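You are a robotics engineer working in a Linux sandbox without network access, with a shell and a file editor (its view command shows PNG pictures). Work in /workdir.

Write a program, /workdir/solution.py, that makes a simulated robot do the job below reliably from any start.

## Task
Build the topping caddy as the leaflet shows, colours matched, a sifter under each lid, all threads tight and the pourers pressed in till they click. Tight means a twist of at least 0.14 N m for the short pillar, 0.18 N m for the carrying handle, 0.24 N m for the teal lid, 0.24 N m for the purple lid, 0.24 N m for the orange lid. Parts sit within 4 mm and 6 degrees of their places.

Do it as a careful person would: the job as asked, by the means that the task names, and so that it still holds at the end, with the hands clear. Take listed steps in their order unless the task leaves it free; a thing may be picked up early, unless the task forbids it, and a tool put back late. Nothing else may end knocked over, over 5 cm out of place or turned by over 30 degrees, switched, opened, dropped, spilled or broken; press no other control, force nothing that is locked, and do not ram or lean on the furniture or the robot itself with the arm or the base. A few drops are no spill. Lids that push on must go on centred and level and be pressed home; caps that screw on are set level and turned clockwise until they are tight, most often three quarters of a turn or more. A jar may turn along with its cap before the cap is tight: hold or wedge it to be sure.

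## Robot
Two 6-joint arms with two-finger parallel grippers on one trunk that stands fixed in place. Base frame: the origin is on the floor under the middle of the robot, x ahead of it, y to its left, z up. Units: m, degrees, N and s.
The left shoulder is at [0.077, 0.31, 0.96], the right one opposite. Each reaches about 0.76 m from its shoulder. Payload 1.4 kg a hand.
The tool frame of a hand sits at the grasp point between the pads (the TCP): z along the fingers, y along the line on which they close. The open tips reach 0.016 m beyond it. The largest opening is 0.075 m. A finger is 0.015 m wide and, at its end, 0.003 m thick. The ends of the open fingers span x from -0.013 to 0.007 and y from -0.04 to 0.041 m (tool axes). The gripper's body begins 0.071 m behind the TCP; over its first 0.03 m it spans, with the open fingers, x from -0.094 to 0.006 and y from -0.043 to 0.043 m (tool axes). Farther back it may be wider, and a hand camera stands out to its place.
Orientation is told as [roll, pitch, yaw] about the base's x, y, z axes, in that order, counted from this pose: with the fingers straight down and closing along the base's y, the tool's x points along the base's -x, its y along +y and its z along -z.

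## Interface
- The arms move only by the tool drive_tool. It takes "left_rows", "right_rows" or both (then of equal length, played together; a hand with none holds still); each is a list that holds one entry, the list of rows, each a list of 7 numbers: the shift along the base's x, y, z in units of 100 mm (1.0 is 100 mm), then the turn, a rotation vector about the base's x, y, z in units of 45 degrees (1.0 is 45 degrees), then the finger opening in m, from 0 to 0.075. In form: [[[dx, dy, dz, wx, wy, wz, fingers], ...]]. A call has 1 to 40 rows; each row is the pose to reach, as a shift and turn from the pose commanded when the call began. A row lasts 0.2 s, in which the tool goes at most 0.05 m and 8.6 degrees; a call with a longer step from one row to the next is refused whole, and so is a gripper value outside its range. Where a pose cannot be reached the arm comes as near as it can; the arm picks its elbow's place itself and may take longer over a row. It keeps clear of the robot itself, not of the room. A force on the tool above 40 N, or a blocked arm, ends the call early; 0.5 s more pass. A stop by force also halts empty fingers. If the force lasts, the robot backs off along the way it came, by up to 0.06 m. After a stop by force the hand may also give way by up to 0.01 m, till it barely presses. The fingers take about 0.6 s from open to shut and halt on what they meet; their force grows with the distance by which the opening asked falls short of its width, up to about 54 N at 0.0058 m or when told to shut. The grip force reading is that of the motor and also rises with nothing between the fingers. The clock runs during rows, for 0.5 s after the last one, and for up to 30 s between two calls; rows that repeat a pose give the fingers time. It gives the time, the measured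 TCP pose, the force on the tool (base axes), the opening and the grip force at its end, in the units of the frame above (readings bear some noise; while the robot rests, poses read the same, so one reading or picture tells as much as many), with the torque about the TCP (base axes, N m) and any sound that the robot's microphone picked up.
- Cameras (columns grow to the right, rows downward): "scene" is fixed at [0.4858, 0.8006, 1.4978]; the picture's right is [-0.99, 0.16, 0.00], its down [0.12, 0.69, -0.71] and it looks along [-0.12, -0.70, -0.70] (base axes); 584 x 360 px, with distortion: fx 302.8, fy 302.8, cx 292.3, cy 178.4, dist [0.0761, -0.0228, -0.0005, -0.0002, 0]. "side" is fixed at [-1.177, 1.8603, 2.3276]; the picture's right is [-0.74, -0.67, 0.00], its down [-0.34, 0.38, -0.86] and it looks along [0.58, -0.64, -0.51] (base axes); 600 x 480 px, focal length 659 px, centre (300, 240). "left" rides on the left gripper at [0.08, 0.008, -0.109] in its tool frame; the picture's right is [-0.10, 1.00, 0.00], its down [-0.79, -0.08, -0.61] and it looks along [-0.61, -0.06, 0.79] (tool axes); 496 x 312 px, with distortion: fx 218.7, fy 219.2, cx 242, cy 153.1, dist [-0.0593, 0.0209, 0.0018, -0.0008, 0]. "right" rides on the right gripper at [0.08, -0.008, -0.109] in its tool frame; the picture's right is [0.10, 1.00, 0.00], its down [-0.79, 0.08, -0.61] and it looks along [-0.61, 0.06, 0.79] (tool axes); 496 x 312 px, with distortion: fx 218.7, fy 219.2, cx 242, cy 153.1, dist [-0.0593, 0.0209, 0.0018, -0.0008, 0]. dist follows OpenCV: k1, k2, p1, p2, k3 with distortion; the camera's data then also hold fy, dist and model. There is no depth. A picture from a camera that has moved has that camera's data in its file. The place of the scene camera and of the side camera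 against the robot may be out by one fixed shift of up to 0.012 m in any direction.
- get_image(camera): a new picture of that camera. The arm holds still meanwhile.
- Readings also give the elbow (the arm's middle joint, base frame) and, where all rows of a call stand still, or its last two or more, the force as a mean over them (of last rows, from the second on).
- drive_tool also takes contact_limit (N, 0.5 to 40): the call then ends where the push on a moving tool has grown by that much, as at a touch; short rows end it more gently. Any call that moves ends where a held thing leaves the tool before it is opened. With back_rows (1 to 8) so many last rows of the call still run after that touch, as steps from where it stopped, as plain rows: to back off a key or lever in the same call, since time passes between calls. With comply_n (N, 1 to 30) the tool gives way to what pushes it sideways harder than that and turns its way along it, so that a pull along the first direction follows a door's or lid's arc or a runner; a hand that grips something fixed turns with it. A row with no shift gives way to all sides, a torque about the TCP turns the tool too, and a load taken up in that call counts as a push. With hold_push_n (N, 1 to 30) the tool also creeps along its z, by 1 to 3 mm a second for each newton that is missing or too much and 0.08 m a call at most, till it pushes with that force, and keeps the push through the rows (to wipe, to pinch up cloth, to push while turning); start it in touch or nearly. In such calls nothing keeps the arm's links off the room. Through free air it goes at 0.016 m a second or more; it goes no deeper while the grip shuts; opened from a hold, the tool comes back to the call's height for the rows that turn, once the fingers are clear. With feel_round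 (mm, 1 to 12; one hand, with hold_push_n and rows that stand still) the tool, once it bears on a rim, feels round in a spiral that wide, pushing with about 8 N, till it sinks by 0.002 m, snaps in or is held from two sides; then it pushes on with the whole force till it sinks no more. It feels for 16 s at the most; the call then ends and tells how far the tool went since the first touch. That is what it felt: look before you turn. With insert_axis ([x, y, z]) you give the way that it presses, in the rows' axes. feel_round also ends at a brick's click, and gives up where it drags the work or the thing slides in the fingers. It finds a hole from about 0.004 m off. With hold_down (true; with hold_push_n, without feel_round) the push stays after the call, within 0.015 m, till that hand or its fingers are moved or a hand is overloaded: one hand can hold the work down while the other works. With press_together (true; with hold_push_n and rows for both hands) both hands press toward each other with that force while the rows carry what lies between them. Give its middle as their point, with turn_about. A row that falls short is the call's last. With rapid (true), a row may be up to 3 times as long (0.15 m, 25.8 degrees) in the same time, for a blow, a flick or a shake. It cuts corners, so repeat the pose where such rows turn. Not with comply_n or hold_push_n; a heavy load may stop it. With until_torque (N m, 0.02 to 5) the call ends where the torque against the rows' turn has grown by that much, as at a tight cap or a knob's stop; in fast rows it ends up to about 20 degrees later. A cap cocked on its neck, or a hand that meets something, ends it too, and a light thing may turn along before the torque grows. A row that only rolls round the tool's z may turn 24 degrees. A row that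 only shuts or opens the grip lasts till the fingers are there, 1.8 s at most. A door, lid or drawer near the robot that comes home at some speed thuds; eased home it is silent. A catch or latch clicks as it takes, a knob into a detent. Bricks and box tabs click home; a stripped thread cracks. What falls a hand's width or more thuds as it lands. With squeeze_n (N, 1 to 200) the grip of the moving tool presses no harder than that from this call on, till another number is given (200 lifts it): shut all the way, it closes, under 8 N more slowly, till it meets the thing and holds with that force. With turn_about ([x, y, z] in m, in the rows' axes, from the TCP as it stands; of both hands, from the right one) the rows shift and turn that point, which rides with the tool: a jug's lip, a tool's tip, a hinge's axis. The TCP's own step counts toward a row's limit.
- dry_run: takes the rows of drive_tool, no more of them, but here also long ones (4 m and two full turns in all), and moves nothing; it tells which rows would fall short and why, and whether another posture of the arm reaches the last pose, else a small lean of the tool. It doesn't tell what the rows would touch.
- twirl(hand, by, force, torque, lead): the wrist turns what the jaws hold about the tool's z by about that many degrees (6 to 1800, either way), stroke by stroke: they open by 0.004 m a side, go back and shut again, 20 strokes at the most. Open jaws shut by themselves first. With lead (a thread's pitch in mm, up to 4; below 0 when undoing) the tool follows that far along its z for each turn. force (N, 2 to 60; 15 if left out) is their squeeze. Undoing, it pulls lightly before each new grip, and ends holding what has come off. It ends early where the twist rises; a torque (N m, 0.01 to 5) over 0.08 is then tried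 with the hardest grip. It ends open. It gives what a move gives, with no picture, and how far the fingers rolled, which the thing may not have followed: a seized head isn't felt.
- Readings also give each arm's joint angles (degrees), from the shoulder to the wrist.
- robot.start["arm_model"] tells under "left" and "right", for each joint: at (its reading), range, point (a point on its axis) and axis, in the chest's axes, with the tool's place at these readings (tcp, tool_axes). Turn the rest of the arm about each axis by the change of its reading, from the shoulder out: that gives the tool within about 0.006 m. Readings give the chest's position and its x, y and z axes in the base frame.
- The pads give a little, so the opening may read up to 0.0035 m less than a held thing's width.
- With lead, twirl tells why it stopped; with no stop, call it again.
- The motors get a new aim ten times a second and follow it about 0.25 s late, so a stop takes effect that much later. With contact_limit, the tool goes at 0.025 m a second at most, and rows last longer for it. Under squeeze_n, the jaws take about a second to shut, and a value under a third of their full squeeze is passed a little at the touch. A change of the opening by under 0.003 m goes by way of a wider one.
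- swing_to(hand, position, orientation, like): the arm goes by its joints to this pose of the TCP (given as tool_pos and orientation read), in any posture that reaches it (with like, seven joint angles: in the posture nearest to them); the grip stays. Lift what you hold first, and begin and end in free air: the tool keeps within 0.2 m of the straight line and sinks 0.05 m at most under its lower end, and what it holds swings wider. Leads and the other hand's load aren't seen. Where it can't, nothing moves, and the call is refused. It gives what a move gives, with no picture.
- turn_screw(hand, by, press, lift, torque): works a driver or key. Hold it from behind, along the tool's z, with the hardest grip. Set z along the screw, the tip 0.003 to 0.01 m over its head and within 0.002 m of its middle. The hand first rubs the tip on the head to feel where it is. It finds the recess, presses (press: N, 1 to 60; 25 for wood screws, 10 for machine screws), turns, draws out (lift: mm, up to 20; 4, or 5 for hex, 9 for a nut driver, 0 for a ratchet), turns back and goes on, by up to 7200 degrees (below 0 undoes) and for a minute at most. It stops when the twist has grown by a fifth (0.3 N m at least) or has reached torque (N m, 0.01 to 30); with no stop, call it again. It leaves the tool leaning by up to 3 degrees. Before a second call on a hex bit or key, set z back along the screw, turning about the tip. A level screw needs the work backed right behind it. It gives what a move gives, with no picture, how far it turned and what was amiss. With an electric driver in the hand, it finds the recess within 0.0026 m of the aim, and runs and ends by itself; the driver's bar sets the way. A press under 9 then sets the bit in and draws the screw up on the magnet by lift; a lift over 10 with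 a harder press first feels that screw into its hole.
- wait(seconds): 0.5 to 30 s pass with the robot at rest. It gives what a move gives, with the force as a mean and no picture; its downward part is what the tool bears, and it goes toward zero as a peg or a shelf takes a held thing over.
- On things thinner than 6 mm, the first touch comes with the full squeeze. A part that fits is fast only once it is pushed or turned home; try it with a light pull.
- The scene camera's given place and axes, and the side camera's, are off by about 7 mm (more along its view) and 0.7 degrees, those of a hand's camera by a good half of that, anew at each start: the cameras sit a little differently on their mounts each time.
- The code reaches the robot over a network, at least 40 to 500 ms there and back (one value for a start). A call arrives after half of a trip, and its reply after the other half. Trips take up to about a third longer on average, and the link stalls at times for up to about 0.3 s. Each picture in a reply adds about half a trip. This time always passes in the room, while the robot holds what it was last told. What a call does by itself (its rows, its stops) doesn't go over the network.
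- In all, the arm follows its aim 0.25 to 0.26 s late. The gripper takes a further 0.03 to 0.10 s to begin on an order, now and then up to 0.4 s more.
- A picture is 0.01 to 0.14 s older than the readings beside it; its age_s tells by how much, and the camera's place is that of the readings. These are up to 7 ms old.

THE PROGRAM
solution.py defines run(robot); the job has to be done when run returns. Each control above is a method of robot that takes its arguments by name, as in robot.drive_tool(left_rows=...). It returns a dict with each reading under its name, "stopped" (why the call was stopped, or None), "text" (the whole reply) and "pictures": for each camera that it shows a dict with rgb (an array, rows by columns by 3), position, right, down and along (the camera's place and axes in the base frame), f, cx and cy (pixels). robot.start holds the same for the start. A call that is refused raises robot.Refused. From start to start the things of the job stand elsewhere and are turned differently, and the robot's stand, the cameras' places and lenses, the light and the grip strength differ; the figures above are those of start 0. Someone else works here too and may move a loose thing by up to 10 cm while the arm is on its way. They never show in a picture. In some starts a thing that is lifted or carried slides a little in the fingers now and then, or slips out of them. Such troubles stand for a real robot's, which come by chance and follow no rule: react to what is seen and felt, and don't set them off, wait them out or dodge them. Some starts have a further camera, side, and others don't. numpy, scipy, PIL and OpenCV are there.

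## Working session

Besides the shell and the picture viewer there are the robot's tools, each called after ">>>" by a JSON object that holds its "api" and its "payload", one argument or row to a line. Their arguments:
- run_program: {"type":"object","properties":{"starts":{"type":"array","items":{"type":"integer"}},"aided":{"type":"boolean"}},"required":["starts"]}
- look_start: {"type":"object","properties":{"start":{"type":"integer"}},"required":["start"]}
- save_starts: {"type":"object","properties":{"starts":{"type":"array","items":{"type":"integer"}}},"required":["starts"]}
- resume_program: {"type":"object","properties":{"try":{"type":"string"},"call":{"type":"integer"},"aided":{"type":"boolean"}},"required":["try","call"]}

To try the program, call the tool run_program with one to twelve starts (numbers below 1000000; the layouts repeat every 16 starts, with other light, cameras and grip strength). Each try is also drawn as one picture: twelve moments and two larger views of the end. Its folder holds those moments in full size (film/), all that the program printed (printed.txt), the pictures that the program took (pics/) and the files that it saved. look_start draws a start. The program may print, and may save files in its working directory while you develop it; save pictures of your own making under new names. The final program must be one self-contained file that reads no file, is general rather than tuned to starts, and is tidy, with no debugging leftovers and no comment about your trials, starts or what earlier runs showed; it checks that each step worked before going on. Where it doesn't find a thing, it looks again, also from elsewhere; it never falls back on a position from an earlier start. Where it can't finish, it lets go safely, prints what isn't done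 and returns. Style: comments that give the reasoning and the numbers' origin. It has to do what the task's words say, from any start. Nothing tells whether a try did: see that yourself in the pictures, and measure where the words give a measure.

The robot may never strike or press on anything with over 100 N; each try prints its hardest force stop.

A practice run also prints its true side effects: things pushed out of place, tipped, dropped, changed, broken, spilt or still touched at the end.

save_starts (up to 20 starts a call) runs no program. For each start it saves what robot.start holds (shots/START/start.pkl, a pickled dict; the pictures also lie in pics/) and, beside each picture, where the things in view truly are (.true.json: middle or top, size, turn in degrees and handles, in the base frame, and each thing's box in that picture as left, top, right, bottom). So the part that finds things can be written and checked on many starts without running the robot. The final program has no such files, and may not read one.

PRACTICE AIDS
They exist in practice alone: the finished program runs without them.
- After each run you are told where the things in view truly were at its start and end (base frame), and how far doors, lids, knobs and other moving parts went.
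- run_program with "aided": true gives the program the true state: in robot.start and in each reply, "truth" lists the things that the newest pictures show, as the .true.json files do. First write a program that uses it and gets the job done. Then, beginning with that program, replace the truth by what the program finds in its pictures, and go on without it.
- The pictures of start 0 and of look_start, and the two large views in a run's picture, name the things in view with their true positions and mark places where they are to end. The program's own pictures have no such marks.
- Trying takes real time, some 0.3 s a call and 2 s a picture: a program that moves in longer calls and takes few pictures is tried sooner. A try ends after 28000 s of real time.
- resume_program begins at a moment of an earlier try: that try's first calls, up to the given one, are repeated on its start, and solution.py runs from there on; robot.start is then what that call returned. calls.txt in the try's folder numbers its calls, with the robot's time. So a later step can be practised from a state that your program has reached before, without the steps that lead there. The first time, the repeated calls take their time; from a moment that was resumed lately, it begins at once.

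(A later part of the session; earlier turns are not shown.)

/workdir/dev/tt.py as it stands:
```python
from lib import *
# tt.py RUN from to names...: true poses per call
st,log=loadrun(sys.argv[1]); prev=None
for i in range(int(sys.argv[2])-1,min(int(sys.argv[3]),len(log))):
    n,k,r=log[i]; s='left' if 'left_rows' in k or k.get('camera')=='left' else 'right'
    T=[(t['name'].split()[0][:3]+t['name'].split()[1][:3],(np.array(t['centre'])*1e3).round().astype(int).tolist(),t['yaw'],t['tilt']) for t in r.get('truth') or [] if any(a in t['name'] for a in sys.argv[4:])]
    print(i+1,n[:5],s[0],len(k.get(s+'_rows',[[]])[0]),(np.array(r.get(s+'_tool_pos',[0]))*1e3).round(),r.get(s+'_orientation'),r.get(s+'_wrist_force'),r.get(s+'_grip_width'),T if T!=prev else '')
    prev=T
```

```bash
cd /workdir/runs; awk '/plan yellow cruet/,/TROUBLE not found/' 036_start46/log.txt | grep -v "^##" | cut -c1-150 | head -24; cd ../dev; python3 tt.py 036_start46 272 292 "yellow cruet"  | cut -c1-200; python3 tt.py 036_start44 30 50 "short pillar"  | cut -c1-200; python3 tt.py 036_start44 150 170 "caddy base"  | cut -c1-200; for i in 41 48 51 52; do grep -B3 "is not where it was; try" ../runs/036_start$i/log.txt | cut -c1-120; done
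```

```text
[266] plan yellow cruet 1.00 right h 82 lean 38 head 20 -> 27
[268]    see r yellow cruet 109/126 s 1.5 [-0.7  0.5  1.2 -0.1 -0.3 -1.1]
[274]    see r base 50/53 s 1.3 [-0.1  0.7  1.   0.   0.  -0.2]
[274]    see r yellow cruet 16/108 s 1.1 [ 0.2  0.5 -1.4  0.3  0.1 -0.8]
[275]    see r base 50/55 s 1.1 [ 0.1 -0.3  0.4 -0.1  0.  -0.1]
[275]    see r yellow cruet 30/80 s 5.0 [ 21.   10.4  19.9   8.2 -16.4   1.3]
    doubt 6.66 at -154
[277]    see l yellow cruet 29/58 s 0.7 [ 2.8  0.9  2.6  1.  -2.1 -0.2]
the yellow cruet slipped out of the fingers; trying again
[282] TROUBLE the yellow cruet slipped out of the fingers
[288]    see r base 110/160 s 0.7 [ 0.2 -0.9 -0.3  0.1 -0.1  0.1]
[290]    see r base 76/97 s 1.6 [-1.1  0.4  1.   0.1  0.1  0.1]
[290]    see r yellow cruet 19/63 s 2.5 [ 0.8  0.5 -3.3 -1.1 -0.5 -0. ]
[292]    see r base 57/69 s 0.5 [ 0.1  0.1 -0.1 -0.  -0.   0.1]
[292]    see r yellow cruet 13/56 s 5.2 [ 4.  -2.8 -6.7  1.1  0.6  0. ]
[294]    see r base 87/130 s 0.6 [-0.5 -0.2  0.2  0.1  0.1 -0. ]
[297]    see l base 66/86 s 0.9 [ 0.1  0.1 -1.1  0.   0.  -0. ]
[299]    see l base 49/51 s 1.3 [ 1.2 -1.1 -2.   0.1  0.  -0.1]
[304]    see r base 75/91 s 0.6 [-0.1  0.2  0.6  0.1  0.  -0. ]
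[306]    see r base 60/75 s 0.8 [ 0.6 -0.4  0.5  0.1 -0.1 -0. ]
[308]    see r base 72/90 s 1.4 [-1.4 -0.9  1.6  0.2  0.1 -0.1]
[317]    see r base 66/99 s 0.4 [ 0.3  0.5 -0.1  0.  -0.   0. ]
[320]    see l base 67/86 s 1.5 [ 0.9  0.8 -0.5  0.2  0.1  0. ]
[327]    see r base 77/93 s 0.8 [-0.1 -0.5  0.6  0.1  0.1 -0. ]
272 drive r 5 [648. -84. 862.] [-1.7, -41.2, 22.8] [3.0, 1.4, -1.7] 0.0451 [('yelcru', [645, -89, 812], -106.0, 0)]
273 drive r 12 [471. -91. 899.] [-3.0, -41.7, 30.2] [2.3, 0.5, -0.7] 0.0405 [('yelcru', [484, -94, 851], -85.0, 47)]
274 get_i r 0 [0.] None None None 
275 get_i r 0 [0.] None None None 
276 drive l 18 [357. -18. 907.] [-2.9, -62.8, -42.9] [-1.2, 2.3, 1.8] 0.0437 
277 get_i l 0 [0.] None None None 
278 drive l 18 [299. 404. 974.] [-0.5, -13.2, 17.9] [0.3, 0.3, -0.8] 0.0437 [('yelcru', [484, -94, 851], -85.0, 48)]
279 drive r 3 [468. -87. 891.] [-1.5, -41.4, 29.8] [0.1, -1.0, -0.1] 0.0406 [('yelcru', [483, -89, 845], -82.0, 54)]
280 drive r 2 [467. -88. 889.] [-1.2, -41.0, 29.5] [0.8, -0.5, 0.3] 0.0405 [('yelcru', [483, -89, 843], -82.0, 56)]
281 drive r 2 [467. -88. 887.] [-1.3, -40.6, 29.8] [0.2, -1.5, -0.5] 0.0405 [('yelcru', [482, -88, 842], -81.0, 57)]
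282 drive r 4 [467. -88. 874.] [-1.2, -40.8, 29.4] [-3.9, -3.0, -0.2] 0.0402 [('yelcru', [486, -87, 831], -77.0, 66)]
283 drive r 2 [464. -89. 871.] [-1.0, -40.1, 29.3] [0.0, -1.1, 0.6] 0.0404 [('yelcru', [484, -88, 829], -75.0, 70)]
284 drive r 1 [462. -89. 870.] [-0.5, -39.7, 29.2] [-0.2, -0.1, -0.4] 0.0541 [('yelcru', [475, -90, 816], -64.0, 97)]
285 drive r 7 [446. -97. 908.] [0.3, -38.0, 29.0] [0.1, 1.0, -1.2] 0.0541 
286 drive r 15 [ 299. -405.  971.] [-1.3, -12.5, -15.0] [0.0, 0.0, 0.0] 0.0541 
287 drive r 15 [373. -34. 952.] [0.3, -13.1, 41.0] [-2.0, -1.6, -0.9] 0.0541 
288 get_i r 0 [0.] None None None 
289 drive r 8 [446. -94. 935.] [-0.4, -13.0, 28.9] [4.7, 2.3, 1.8] 0.0541 
290 get_i r 0 [0.] None None None 
291 drive r 10 [ 451. -109.  936.] [-2.0, -11.9, 74.5] [-1.1, -0.4, -0.3] 0.0541 
292 get_i r 0 [0.] None None None 
30 get_i l 0 [0.] None None None [('shopil', [351, -155, 768], -70.0, 0)]
31 drive l 8 [334. 175. 915.] [0.0, -20.7, 13.8] [1.3, -1.1, -0.1] 0.0751 
32 get_i l 0 [0.] None None None 
33 drive l 7 [346. 257. 829.] [-0.2, -11.1, 37.6] [-0.6, 0.8, -0.2] 0.0751 
34 get_i l 0 [0.] None None None 
35 drive l 10 [294. 404. 970.] [0.9, -10.9, 17.2] [0.2, -0.1, -0.3] 0.0751 
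36 drive l 26 [ 339. -149.  815.] [0.2, -31.5, -65.5] [1.5, -4.5, -0.3] 0.0378 
37 get_i l 0 [0.] None None None 
38 drive l 3 [ 344. -154.  796.] [-0.3, -31.7, -64.6] [-0.7, 2.1, -0.5] 0.0378 
39 drive l 5 [ 349. -160.  773.] [0.3, -31.7, -64.6] [-3.5, 5.1, 2.0] 0.0378 
40 drive l 2 [ 347. -159.  770.] [-0.2, -31.6, -65.0] [-1.8, 2.4, -0.3] 0.0378 
41 drive l 2 [ 348. -160.  772.] [0.2, -31.7, -64.8] [1.7, -2.3, -1.5] 0.0378 
42 drive l 1 [ 348. -160.  772.] [0.0, -31.7, -64.7] [-0.3, 0.2, 0.2] 0.0223 [('shopil', [352, -154, 769], -66.0, 0)]
43 drive l 5 [ 348. -156.  801.] [0.0, -31.1, -64.4] [2.9, -4.3, -2.6] 0.0223 [('shopil', [351, -152, 797], -66.0, 1)]
44 drive l 14 [475.  60. 824.] [-1.2, -33.4, -36.6] [0.9, -2.0, 0.6] 0.0038 [('shopil', [472, 63, 794], -26.0, 13)]
45 drive l 2 [475.  59. 825.] [-1.5, -33.7, -36.5] [0.4, -0.4, -0.5] 0.0038 [('shopil', [472, 62, 794], -26.0, 13)]
46 drive l 1 [475.  59. 825.] [-1.4, -33.7, -36.7] [0.0, 0.1, -0.8] 0.0178 [('shopil', [476, 58, 792], -27.0, 0)]
47 drive l 7 [465.  65. 870.] [-1.4, -34.0, -36.7] [0.5, 0.4, -0.6] 0.0178 
48 drive l 16 [294. 405. 969.] [1.0, -11.2, 17.4] [1.7, 1.0, 0.9] 0.0178 
49 drive l 14 [413.  96. 950.] [0.3, -10.7, -28.7] [5.3, -3.6, 1.1] 0.0178 
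50 get_i l 0 [0.] None None None 
150 drive l 1 [432.  40. 793.] [1.1, -31.3, -62.8] [-1.3, 0.6, 0.2] 0.0382 [('cadbas', [434, 41, 757], -103.0, 0)]
151 drive l 5 [433.  48. 842.] [1.8, -32.5, -63.0] [0.7, 0.2, -0.5] 0.0382 
152 get_i l 0 [0.] None None None 
153 drive l 18 [568. 373. 808.] [1.3, -29.3, -76.9] [0.2, -0.3, 0.4] 0.0439 
154 get_i l 0 [0.] None None None 
155 drive l 3 [574. 365. 793.] [1.6, -29.4, -77.3] [-1.2, -0.4, 0.4] 0.0439 
156 drive l 5 [576. 360. 764.] [1.2, -29.0, -77.2] [-0.6, -0.3, 0.0] 0.0439 
157 drive l 2 [575. 359. 763.] [1.1, -29.0, -77.1] [1.3, 0.6, -1.2] 0.0439 
158 drive l 1 [574. 359. 764.] [1.2, -29.0, -77.3] [-1.3, -1.0, -0.1] 0.0269 
159 drive l 5 [573. 357. 790.] [0.7, -29.0, -77.1] [-0.4, 0.3, -2.3] 0.0265 
160 drive l 15 [432.  42. 861.] [2.1, -29.4, -92.5] [2.1, -0.3, -2.2] 0.0256 [('cadbas', [378, -43, 757], -102.0, 0)]
161 get_i l 0 [0.] None None None 
162 get_i l 0 [0.] None None None 
163 drive r 23 [325.  20. 933.] [2.3, -39.1, 8.4] [-0.1, -1.4, -1.1] 0.0749 
164 get_i r 0 [0.] None None None 
165 drive r 21 [ 296. -397.  970.] [-0.7, -9.6, -19.8] [-0.8, 1.1, -0.4] 0.0749 
166 drive l 15 [574. 357. 795.] [1.2, -30.2, -77.0] [-3.2, -1.5, -2.2] 0.0256 
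167 get_i l 0 [0.] None None None 
168 get_i l 0 [0.] None None None 
169 drive l 2 [574. 360. 782.] [1.0, -29.2, -76.9] [-2.0, -1.3, -1.7] 0.0256 
170 drive l 6 [575. 360. 765.] [1.3, -29.1, -77.5] [-6.4, -1.5, -1.1] 0.0256 
[397]    see l teal shaker 13/80 s 1.5 [-0.4  0.   0.1  0.1 -0.5 -0.2]
[398]    see l base 42/48 s 0.9 [ 0.3 -1.4 -0.4  0.1 -0.  -0.1]
[398]    see l teal shaker 26/80 s 3.9 [19.3 -9.9 -4.   0.   0.1  0.3]
the teal shaker is not where it was; trying again
[409] plan sifter 1 0.99 left h 18 lean 38 head 9 -> -22
[411]    see l sifter 1 6/24 s 2.1 [-6.  -1.3  4.1  3.3 -0.  -3.3]
[412]    see l sifter 1 7/24 s 1.6 [-9.  -1.3  5.2  1.7  0.1 -8.7]
the sifter 1 is not where it was; trying again
[131] plan plate 0.89 left h 17 lean 38 head -43 -> -38
[134]    see l plate 94/399 s 6.4 [ 4.5 -3.5  5.6 -0.3 -0.6 -0.1]
[135]    see l plate 227/386 s 3.9 [ 17.7 -15.3  -0.5   0.1   0.1   0.4]
the plate is not where it was; trying again
[119] plan plate 0.85 left h 17 lean 30 head 44 -> 33
[121]    see l plate 42/383 s 1.0 [-0.  -0.9  0.6 -0.  -0.  -0. ]
[122]    see l plate 237/387 s 4.5 [14.5 23.1  0.   0.  -0.   0.6]
the plate is not where it was; trying again
```

```bash
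cd /workdir; ls; wc -l src/*.py dev/*.py; cat src/a_math.py src/b_shapes.py
```

```text
__pycache__
dev
mont.py
pics
runs
shots
solution.py
src
src_v1
src_v2
src_v3
src_v4
start0
tr.py
v
   124 src/a_math.py
   311 src/b_shapes.py
   108 src/c_belief.py
   200 src/d_arm.py
   280 src/e_view.py
   196 src/f_bench.py
   255 src/g_motion.py
   449 src/h_skills.py
   326 src/i_job.py
     9 dev/an1.py
     8 dev/an2.py
    13 dev/an3.py
    13 dev/an4.py
     9 dev/c0.py
    12 dev/c1.py
    21 dev/c2.py
    55 dev/cal.py
    13 dev/cal2.py
    47 dev/cal3.py
    37 dev/cal4.py
    16 dev/cal5.py
    34 dev/de.py
    21 dev/de2.py
    25 dev/ds.py
   139 dev/dv.py
    68 dev/e1.py
     8 dev/ed.py
   292 dev/ed1.py
    78 dev/ed10.py
    92 dev/ed11.py
   243 dev/ed12.py
    73 dev/ed13.py
    24 dev/ed14.py
    11 dev/ed15.py
    88 dev/ed2.py
    67 dev/ed3.py
    50 dev/ed4.py
    21 dev/ed5.py
   459 dev/ed6.py
    31 dev/ed7.py
    19 dev/ed8.py
    15 dev/ed9.py
    35 dev/ex1.py
    22 dev/f1.py
    60 dev/f2.py
    27 dev/feas.py
     2 dev/feas2.py
    19 dev/g1.py
    51 dev/g2.py
    18 dev/g3.py
     6 dev/g4.py
    20 dev/g5.py
    28 dev/g6.py
    17 dev/hue.py
    18 dev/hv.py
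     6 dev/hx.py
    20 dev/k1.py
    43 dev/kin.py
    18 dev/lay.py
    14 dev/lay2.py
    53 dev/lib.py
    40 dev/lib0.py
    12 dev/mb.py
    12 dev/mk.py
    43 dev/mock.py
    11 dev/nw.py
    10 dev/nw2.py
     8 dev/ov.py
     8 dev/ovs.py
     8 dev/p1.py
    16 dev/q0.py
    13 dev/q1.py
    13 dev/q2.py
    14 dev/q3.py
    18 dev/q4.py
    14 dev/rec.py
     6 dev/rp.py
    23 dev/scan.py
    12 dev/sl.py
    14 dev/sv.py
    16 dev/sv2.py
    15 dev/sv3.py
    21 dev/t1.py
    16 dev/t2.py
     8 dev/tt.py
    22 dev/two.py
    55 dev/v0.py
     4 dev/v2.py
    32 dev/virt.py
    10 dev/w1.py
    22 dev/w2.py
    23 dev/x1.py
    20 dev/x2.py
     2 dev/x3.py
    11 dev/x4.py
    24 dev/x5.py
  5433 total
"""Builds the topping caddy with two soft arms and their hand cameras."""
from collections import Counter, namedtuple
from contextlib import suppress
from itertools import product

import cv2
import numpy as np
from scipy.sparse.csgraph import dijkstra
from scipy.spatial import ConvexHull

MM = 0.001
DEG = np.pi / 180
TABLE = 0.74                                # height of the bench top
X, Y, Z = np.eye(3)
FINGERS_DOWN = np.diag([-1.0, 1.0, -1.0])   # tool axes at orientation [0, 0, 0]


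# ------------------------------------------------------------------ geometry

def length(v):
    return float(np.linalg.norm(v))


def unit(v):
    return v / (np.linalg.norm(v, axis=-1, keepdims=True) + 1e-12)


def skew(v):
    return np.array([[0, -v[2], v[1]], [v[2], 0, -v[0]], [-v[1], v[0], 0]])


def rot(v):
    """Rotation matrix of a rotation vector."""
    return cv2.Rodrigues(np.array(v, float))[0]


def rotvec(R):
    v = np.array([R[2, 1] - R[1, 2], R[0, 2] - R[2, 0], R[1, 0] - R[0, 1]]) / 2
    sine, cosine = length(v), (np.trace(R) - 1) / 2
    if sine < 1e-6:
        return v if cosine > 0 else cv2.Rodrigues(np.array(R))[0].ravel()
    return v * np.arctan2(sine, cosine) / sine


def squared_up(axes):
    """The rotation matrix nearest to three rounded axes."""
    u, _, vt = np.linalg.svd(np.array(axes, float).T)
    return u @ vt


def pose(p=(0, 0, 0), R=np.eye(3)):
    T = np.eye(4)
    T[:3, :3], T[:3, 3] = R, p
    return T


def inverse(T):
    return pose(-T[:3, :3].T @ T[:3, 3], T[:3, :3].T)


def apply(T, points):
    return points @ T[:3, :3].T + T[:3, 3]


def nudged(T, d):
    """T shifted by d[:3] and turned about its own origin by d[3:], in its parent's axes."""
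    return pose(T[:3, 3] + d[:3], rot(d[3:6]) @ T[:3, :3])


def shifted(T, v):
    return pose(T[:3, 3] + v, T[:3, :3])


def turned(T, point, w):
    """T turned by the rotation vector w about a point."""
    R = rot(w)
    return pose(point + R @ (T[:3, 3] - point), R @ T[:3, :3])


def difference(A, B):
    """The nudge that takes B to A."""
    return np.concatenate([A[:3, 3] - B[:3, 3], rotvec(A[:3, :3] @ B[:3, :3].T)])


def lever(arm):
    """Carries a nudge over to a point that lies `arm` away on the same body."""
    M = np.eye(6)
    M[:3, 3:] = -skew(arm)
    return M


def both(R):
    return np.kron(np.eye(2), R)


def yaw_of(T):
    return np.arctan2(T[1, 0], T[0, 0])


def tilt_of(T):
    return np.arccos(np.clip(T[2, 2], -1, 1))


def wrap(angle, period=2 * np.pi):
    return (angle + period / 2) % period - period / 2


def upright(p, yaw=0.0):
    return pose(p, rot(Z * yaw))


def hand_pose(p, heading, lean):
    """Tool pose with a level closing line, the fingers leaning from straight down toward `heading`."""
    return pose(p, rot(Z * heading) @ rot(-Y * lean) @ FINGERS_DOWN)


def heading_of(T):
    return np.arctan2(-T[0, 1], T[1, 1])


def spread(across, along, tilt, spin):
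    """Standard deviations of a pose, from mm and degrees, with z as its axis."""
    return np.array([across * MM, across * MM, along * MM, tilt * DEG, tilt * DEG, spin * DEG])


# -------------------------------------------------------------------- shapes
# A solid answers two questions in its own frame: how far points are from it, and whether it
# lies between an eye and those points. It also lists the edges that an eye sees of it, each
# as (points, tangents, outward directions, material on the inner side).

EDGE_STEP = 2.0 * MM    # about 3 pixels at grasping distance, so that samples are independent


def circle(centre, radius):
    a = np.linspace(0, 2 * np.pi, max(8, int(2 * np.pi * radius / EDGE_STEP)), endpoint=False)
    out = np.stack([np.cos(a), np.sin(a), 0 * a], 1)
    return centre + radius * out, np.stack([-out[:, 1], out[:, 0], 0 * a], 1), out


def line(a, b, outward, step=EDGE_STEP):
    n = max(1, round(length(b - a) / step))
    t = (np.arange(n)[:, None] + 0.5) / n
    return a + t * (b - a), np.tile(unit(b - a), (n, 1)), np.tile(outward, (n, 1))


class Lathe:
    """A solid of revolution: (radius, height, material up to the next point) in mm, bottom to top."""

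    def __init__(self, *profile):
        self.rz = np.array([p[:2] for p in profile], float) * MM
        self.material = [p[2] if len(p) > 2 else None for p in profile]
        step = unit(np.diff(self.rz, axis=0))
        self.normal = np.stack([step[:, 1], -step[:, 0]], 1)
        rising = step[:, 1] > 0.01
        self.r0, self.z0 = self.rz[:-1][rising].T
        self.r1, self.z1 = self.rz[1:][rising].T

    def distance(self, P):
        r, z = np.hypot(P[:, :1], P[:, 1:2]), P[:, 2:]
        slope = (self.r1 - self.r0) / (self.z1 - self.z0)
        side = (r - self.r0 - slope * (np.clip(z, self.z0, self.z1) - self.z0)) / np.hypot(1, slope)
        end = np.maximum(self.z0 - z, z - self.z1)
        return np.where((side > 0) & (end > 0), np.hypot(side, end), np.maximum(side, end)).min(1)

    def hides(self, eye, P, grow):
        d = P - eye
        dz = np.where(np.abs(d[:, 2:]) < 1e-6, 1e-6, d[:, 2:])
        ta, tb = (self.z0 - grow - eye[2]) / dz, (self.z1 + grow - eye[2]) / dz
        lo, hi = np.maximum(np.minimum(ta, tb), 0), np.minimum(np.maximum(ta, tb), 1)
        slope = (self.r1 - self.r0) / (self.z1 - self.z0)
        r, dr = self.r0 + grow + slope * (eye[2] - self.z0), slope * dz
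        # Along a ray, (distance from the axis)^2 - (the cone's radius)^2 is a parabola.
        a = (d[:, :2] ** 2).sum(1, keepdims=True) - dr ** 2
        b = d[:, :2] @ eye[:2, None] - r * dr
        c = eye[:2] @ eye[:2] - r ** 2
        least = np.min([a * t * t + 2 * b * t + c for t in (lo, hi, np.clip(-b / (a + 1e-12), lo, hi))], 0)
        return ((lo < hi) & (least < 0) & (self.z1 - self.z0 > -2 * grow)).any(1)

    def edges(self, eye):
        far, bearing = np.hypot(eye[0], eye[1]), np.arctan2(eye[1], eye[0])
        for i, (nr, nz) in enumerate(self.normal):
            (r, z), (r1, z1), material = self.rz[i], self.rz[i + 1], self.material[i]
            grazing = (nr * r - nz * (eye[2] - z)) / (nr * far + 1e-12)
            if material and nr > 0 and abs(grazing) < 1:
                for a in bearing + np.arccos(grazing) * np.array([-1, 1]):
                    out = np.array([np.cos(a), np.sin(a), 0])
                    yield *line(r * out + z * Z, r1 * out + z1 * Z, nr * out + nz * Z), material
            mr, mz = self.normal[i - 1]
            if i and material and self.material[i - 1] and mr * nz - mz * nr > 0:
                P, T, out = circle(z * Z, r)
                below, above = mr * out + mz * Z, nr * out + nz * Z
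                keep = (((eye - P) * below).sum(1) > 0) != (((eye - P) * above).sum(1) > 0)
                yield P[keep], T[keep], (below + above)[keep], material


class Prism:
    """An upright convex prism (corners counter-clockwise, mm), perhaps with round holes."""

    def __init__(self, corners, z0, z1, material, holes=(), bore=0.0, floor=None):
        self.corners = np.c_[np.array(corners) * MM, np.zeros(len(corners))]
        self.next = np.roll(self.corners, -1, 0)
        self.normal = np.cross(unit(self.next - self.corners), Z)
        self.offset = (self.normal * self.corners).sum(1)
        self.z0, self.z1, self.material = z0 * MM, z1 * MM, material
        self.holes, self.bore = np.array(holes).reshape(-1, 2), bore * MM
        self.floor = -1.0 if floor is None else floor * MM

    def outside(self, P):
        """Distance from the prism's outline, seen from above."""
        d = (P @ self.normal.T - self.offset).max(1)
        if self.bore:
            inside = self.bore - np.linalg.norm(P[:, None, :2] - self.holes, axis=2).min(1)
            d = np.maximum(d, np.minimum(inside, P[:, 2] - self.floor))
        return d

    def distance(self, P):
        return np.maximum(self.outside(P), np.maximum(self.z0 - P[:, 2], P[:, 2] - self.z1))

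    def hides(self, eye, P, grow):
        hidden = np.zeros(len(P), bool)
        for z in np.linspace(self.z0 - grow, self.z1 + grow, 4):
            t = (z - eye[2]) / (P[:, 2] - eye[2] + 1e-9)
            hidden |= (t > 0) & (t < 1) & (self.outside(eye + t[:, None] * (P - eye)) < grow)
        return hidden

    def edges(self, eye):
        front = self.normal @ eye > self.offset
        step = EDGE_STEP * (2 if self.bore else 1)
        for i, (a, b, n) in enumerate(zip(self.corners, self.next, self.normal)):
            if front[i] != front[i - 1]:
                yield *line(a + self.z0 * Z, a + self.z1 * Z, n + self.normal[i - 1]), self.material
            for z, up in ((self.z0, -1), (self.z1, 1)):
                # A block with blind pockets stands on the bench; shadow blurs its lower edges.
                if front[i] != (up * (eye[2] - z) > 0) and (up > 0 or self.floor < 0):
                    yield *line(a + z * Z, b + z * Z, n + up * Z, step), self.material
        for hole in self.holes:
            for z, up in ((self.z0, -1), (self.z1, 1)):
                P, T, out = circle(np.r_[hole, z], self.bore)
                if self.floor < 0:
                    keep = (((P - eye) * out).sum(1) > 0) != (up * (eye[2] - z) > 0)
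                    yield P[keep], T[keep], (up * Z - out)[keep], self.material
                elif up > 0:        # a pocket's wall is darker than the top, so the whole rim shows
                    yield P, T, -out, 'rim'


class Mark:
    """A flat round patch of colour (mm) that faces up."""

    def __init__(self, centre, radius, material):
        self.ring, self.material = circle(np.array(centre) * MM, radius * MM), material

    def distance(self, P):
        return np.ones(len(P))

    def hides(self, eye, P, grow):
        return np.zeros(len(P), bool)

    def edges(self, eye):
        up = eye - self.ring[0][0]
        if up[2] > 0.25 * length(up):       # at a flatter angle it melts into its surroundings
            yield *self.ring, self.material


class Dots(Mark):
    """Small dark holes in a flat top (mm). Each is sampled at its middle, across four directions."""

    def __init__(self, centres):
        a = np.tile(np.arange(4) * 45 * DEG, len(centres))[:, None]
        # The long tangents keep these samples from being thinned out.
        self.ring = np.repeat(centres, 4, 0) * MM, 20 * (np.cos(a) * Y - np.sin(a) * X), np.cos(a) * X + np.sin(a) * Y + 9 * Z
        self.material = 'hole'


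def skin(solid, low, high, step, seeds=np.zeros((0, 3))):
    """Points on a solid's surface, about `step` apart, for collision checks."""
    fine = step / 4
    grid = np.stack(np.meshgrid(*[np.linspace(a, b, int((b - a) / fine) + 2) for a, b in zip(low, high)]), -1).reshape(-1, 3)
    depth = solid.distance(grid)
    on = (depth < 1e-4) & (depth > -fine)
    # Of the points in each cell, the one farthest from the middle is kept: it marks an edge if there is one.
    points = grid[on][np.argsort(-np.linalg.norm((grid[on] - (low + high) / 2) / (high - low), axis=1))]
    return np.vstack([seeds, points[np.unique(np.round(points / step), axis=0, return_index=True)[1]]])


class Hull:
    """The convex hull of some points (mm)."""

    def __init__(self, corners, step=12):
        self.corners = np.array(corners, float) * MM
        hull = ConvexHull(self.corners)
        planes = np.unique(hull.equations.round(7), axis=0)
        self.normal, self.offset = planes[:, :3], -planes[:, 3]
        self.centre = self.corners.mean(0)
        self.size = np.linalg.norm(self.corners - self.centre, axis=1).max()
        self.skin = skin(self, self.corners.min(0), self.corners.max(0), step * MM, self.corners)

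    def distance(self, P):
        return (P @ self.normal.T - self.offset).max(1)

    def hides(self, eye, P, grow):
        room, rate = self.offset + grow - self.normal @ eye, (P - eye) @ self.normal.T
        t = room / np.where(np.abs(rate) < 1e-9, 1e-9, rate)
        return np.where(rate < 0, t, 0).max(1).clip(0) < np.where(rate >= 0, t, 1).min(1).clip(None, 1)


def box(xs, ys, zs, step=14):
    return Hull([(x, y, z) for x in xs for y in ys for z in zs], step)


# The share of an outline that has to agree for a part to count as found. Plain outlines agree more easily.
SURE = {'lid': 0.85, 'sifter': 0.88, 'pillar': 0.72}


class Shape:
    """A part's solids. Its main material shows at the height `anchor`. One that is not round may have probes:
    (point, material, whether that material shows there)."""

    def __init__(self, kind, radius, height, material, anchor, solids, symmetry=None, probes=()):
        self.kind, self.material, self.solids, self.probes = kind, material, solids, probes
        self.radius, self.height, self.anchor = radius * MM, height * MM, anchor * MM
        self.sure = SURE.get(kind, 0.7)
        self.symmetry = symmetry and symmetry * DEG     # None: the same all round
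        self.centre, self.size = Z * self.height / 2, np.hypot(self.radius, self.height / 2)
        reach = self.radius * (X + Y)
        self.skin = skin(self, -reach, reach + Z * self.height, np.clip(self.radius / 3, 6 * MM, 16 * MM))

    def distance(self, P):
        return np.min([s.distance(P) for s in self.solids], 0)

    def footprint(self, P):
        """How far points are from the shape as seen from above, holes left out."""
        if self.symmetry and self.radius > 0.05:
            return np.linalg.norm(np.maximum(np.abs(P[:, :2]) - np.abs(self.skin[:, :2]).max(0), 0), axis=1)
        return np.hypot(P[:, 0], P[:, 1]) - self.radius

    def hides(self, eye, P, grow):
        return np.any([s.hides(eye, P, grow) for s in self.solids], 0)

    def edges(self, eye):
        P, T, out, material = join([e for s in self.solids for e in s.edges(eye)])
        keep = ~self.hides(eye, P + 0.5 * MM * unit(out), -0.3 * MM)
        return P[keep], T[keep], out[keep], material[keep]


def join(edges):
    return (*(np.vstack([e[i] for e in edges]) for i in range(3)),
            np.concatenate([np.full(len(e[0]), MATERIALS.index(e[3])) for e in edges]))


# Sizes in mm, measured by fitting these models to close-up pictures of the parts.
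OILS, SPICES = ('yellow', 'red', 'green'), ('orange', 'purple', 'teal')
MATERIALS = (*OILS, *SPICES, 'wood', 'rim', 'black', 'steel', 'hole', 'dull')
# The base's x runs along the two rows and its y from the shakers' row to the cruets' row.
POCKETS = {'green': (-78, 52), 'red': (0, 52), 'yellow': (78, 52),
           'teal': (-78, -52), 'purple': (0, -52), 'orange': (78, -52)}
BOARD = np.array([(116, 88), (-116, 88), (-116, -88), (116, -88)])
HOLES = np.array(list(POCKETS.values())) * MM
BASE_TOP, POCKET_FLOOR, STUD_TOP = 23, 11, 34

BASE = Shape('base', 146, STUD_TOP, 'wood', BASE_TOP, [
    Prism(BOARD * 0.998, 0, BASE_TOP, 'wood', HOLES, 24.9, POCKET_FLOOR),
    Lathe((3, BASE_TOP), (3, STUD_TOP)),
    *[Mark((*xy, 11.4), 17.9, colour) for colour, xy in POCKETS.items()]], 360,
    [(np.r_[xy, 11.4] * MM, colour, 1) for colour, xy in POCKETS.items()]
    + [(np.array([x, y, BASE_TOP]) * MM, 'wood', 1) for x in (-39, 39) for y in (-60, 60)])
PLATE = Shape('plate', 146, 22, 'black', 4, [
    Prism(BOARD, 0, 4, 'black', HOLES, 25.5),
    Lathe((15, 4), (15, 22))], 180,
    [(np.r_[hole, 0], 'black', 0) for hole in HOLES]
    + [(np.array([x, y, 4]) * MM, 'black', 1) for x, y in ((-39, 60), (39, 60), (-39, -60), (39, -60), (-100, 0), (100, 0))])
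# A hand that heads along the pillar's x closes on it to 22 mm and holds it firmly; in between, to 25 mm.
PILLAR = Shape('pillar', 13, 57, 'steel', 18, [
    Prism([(12.8 * np.cos(a), 12.8 * np.sin(a)) for a in np.arange(30, 360, 60) * DEG], 0, 26, 'steel'),
    Lathe((2.9, 26, 'steel'), (2.9, 56, 'steel'), (2, 57, 'steel'), (0, 57))], 60)
HANDLE = Shape('handle', 16, 134, 'wood', 118, [
    Lathe((0, 0, 'steel'), (12, 0, 'steel'), (12, 14), (10.3, 14, 'wood'), (8.7, 95, 'wood'), (15.7, 108.5, 'wood'), (15.7, 126, 'wood'),
          (7.6, 133.4, 'wood'), (0, 133.4))])
SIFTER_DOTS = np.array([(0, 0, 18)] + [(9.5 * np.cos(a * DEG), 9.5 * np.sin(a * DEG), 18) for a in (0, 60, 120, 180, 300)])
SIFTER = Shape('sifter', 21, 18, 'hole', 18, [
    Lathe((0, 0, 'dull'), (17.5, 0, 'dull'), (17.5, 8, 'steel'), (21, 8, 'steel'), (21, 16.7, 'steel'), (20, 18, 'steel'), (0, 18)),
    Dots(SIFTER_DOTS)], 360, [(dot * MM, 'hole', 1) for dot in SIFTER_DOTS])


def cruet_shape(c):     # the label, from 55 to 80 mm, has no contrast against the bench
    return Shape('cruet', 23.5, 135, c, 110, [
        Lathe((0, 0, c), (21.4, 0, c), (22.4, 1, c), (22.8, 55), (23, 80, c), (23, 93, c), (19.5, 102, c),
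              (11.6, 114.5, c), (11.6, 133.5, c), (11, 134.3, c), (0, 134.3))])


def pourer_shape(c):
    return Shape('pourer', 13, 60, c, 17, [
        Lathe((0, 0, 'dull'), (8, 0, 'dull'), (8, 14, c), (12.6, 14, c), (12.6, 27, c), (7, 27), (4.5, 33, 'steel'), (2.7, 59),
              (0, 59))])


def shaker_shape(c):
    return Shape('shaker', 23.5, 88, c, 84, [
        Lathe((0, 0, c), (21.6, 0, c), (22.6, 1, c), (22.8, 42), (23, 66, c), (23, 76, c), (21.7, 77.5, c),
              (21.6, 86.5, c), (21, 87.4, c), (0, 87.4))])


def closed_shaker_shape(c):
    return Shape('closed shaker', 26, 102, c, 92, [
        Lathe((0, 0, c), (21.6, 0, c), (22.6, 1, c), (22.8, 42), (23, 66, c), (23, 80, c), (25.7, 80, c), (25.9, 101, c),
              (25.4, 102, c), (0, 102))])


def lid_shape(c):
    return Shape('lid', 26, 22, c, 12, [Lathe((0, 0, c), (25.7, 0, c), (25.9, 21, c), (25.4, 22, c), (0, 22))])


# The gripper in its tool frame, measured in pictures taken by the other hand. A finger is told
# by its sections (z, x from, x to, y from, y to), with y counted outward from its pad.
FINGER = [(16, -6, 7, 0, 2.5), (-6, -24, 7.5, 0.5, 9), (-33, -46, 8, 2, 19), (-50, -93, 8, 3, 29), (-66, -93, 8, 3, 29)]
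FINGER_HULLS = [Hull([(x, y, z) for z, x0, x1, y0, y1 in pair for x in (x0, x1) for y in (y0, y1)], step)
                for *pair, step in zip(FINGER, FINGER[1:], (6, 9, 12, 14))]
PALM_HULLS = [box((-94, 6), (-50, 50), (-86, -58)), box((-94, -14), (-30, 30), (-190, -86))]
CAMERA_HULL = box((66, 104), (-22, 22), (-136, -98))
# A finger's outline as its own camera sees it: up the slanted edge, round the tip, down the back.
FINGER_OUTLINE = np.array([(-41.2, 1.7, -25.5), (-7.8, -0.3, 10.6), (2.85, -0.05, 15.75), (7.5, 1.85, 16.8),
                           (6.9, 7.6, -12.1), (7.2, 14.7, -29.8)]) * MM
FINGER_OUTWARD = np.array([(-1, -1, 0), (0, -1, 1), (1, 0, 1), (1, 1, 0), (1, 1, 0.0)])


def finger_edges(width):
    corners = FINGER_OUTLINE + Y * width / 2
    return join([(*line(a * mirror, b * mirror, out * mirror), 'black') for mirror in (1, X - Y + Z)
                 for a, b, out in zip(corners, corners[1:], FINGER_OUTWARD)])


def hand_solids(side, width):
    """The gripper as (solid, its pose in the tool frame)."""
    fingers = [pose(Y * s * width / 2, np.diag([1.0, s, 1])) for s in (1, -1)]
    return ([(hull, T) for T in fingers for hull in FINGER_HULLS] + [(hull, pose()) for hull in PALM_HULLS]
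            + [(CAMERA_HULL, pose(Y * (0.008 if side == 'left' else -0.008)))])
```

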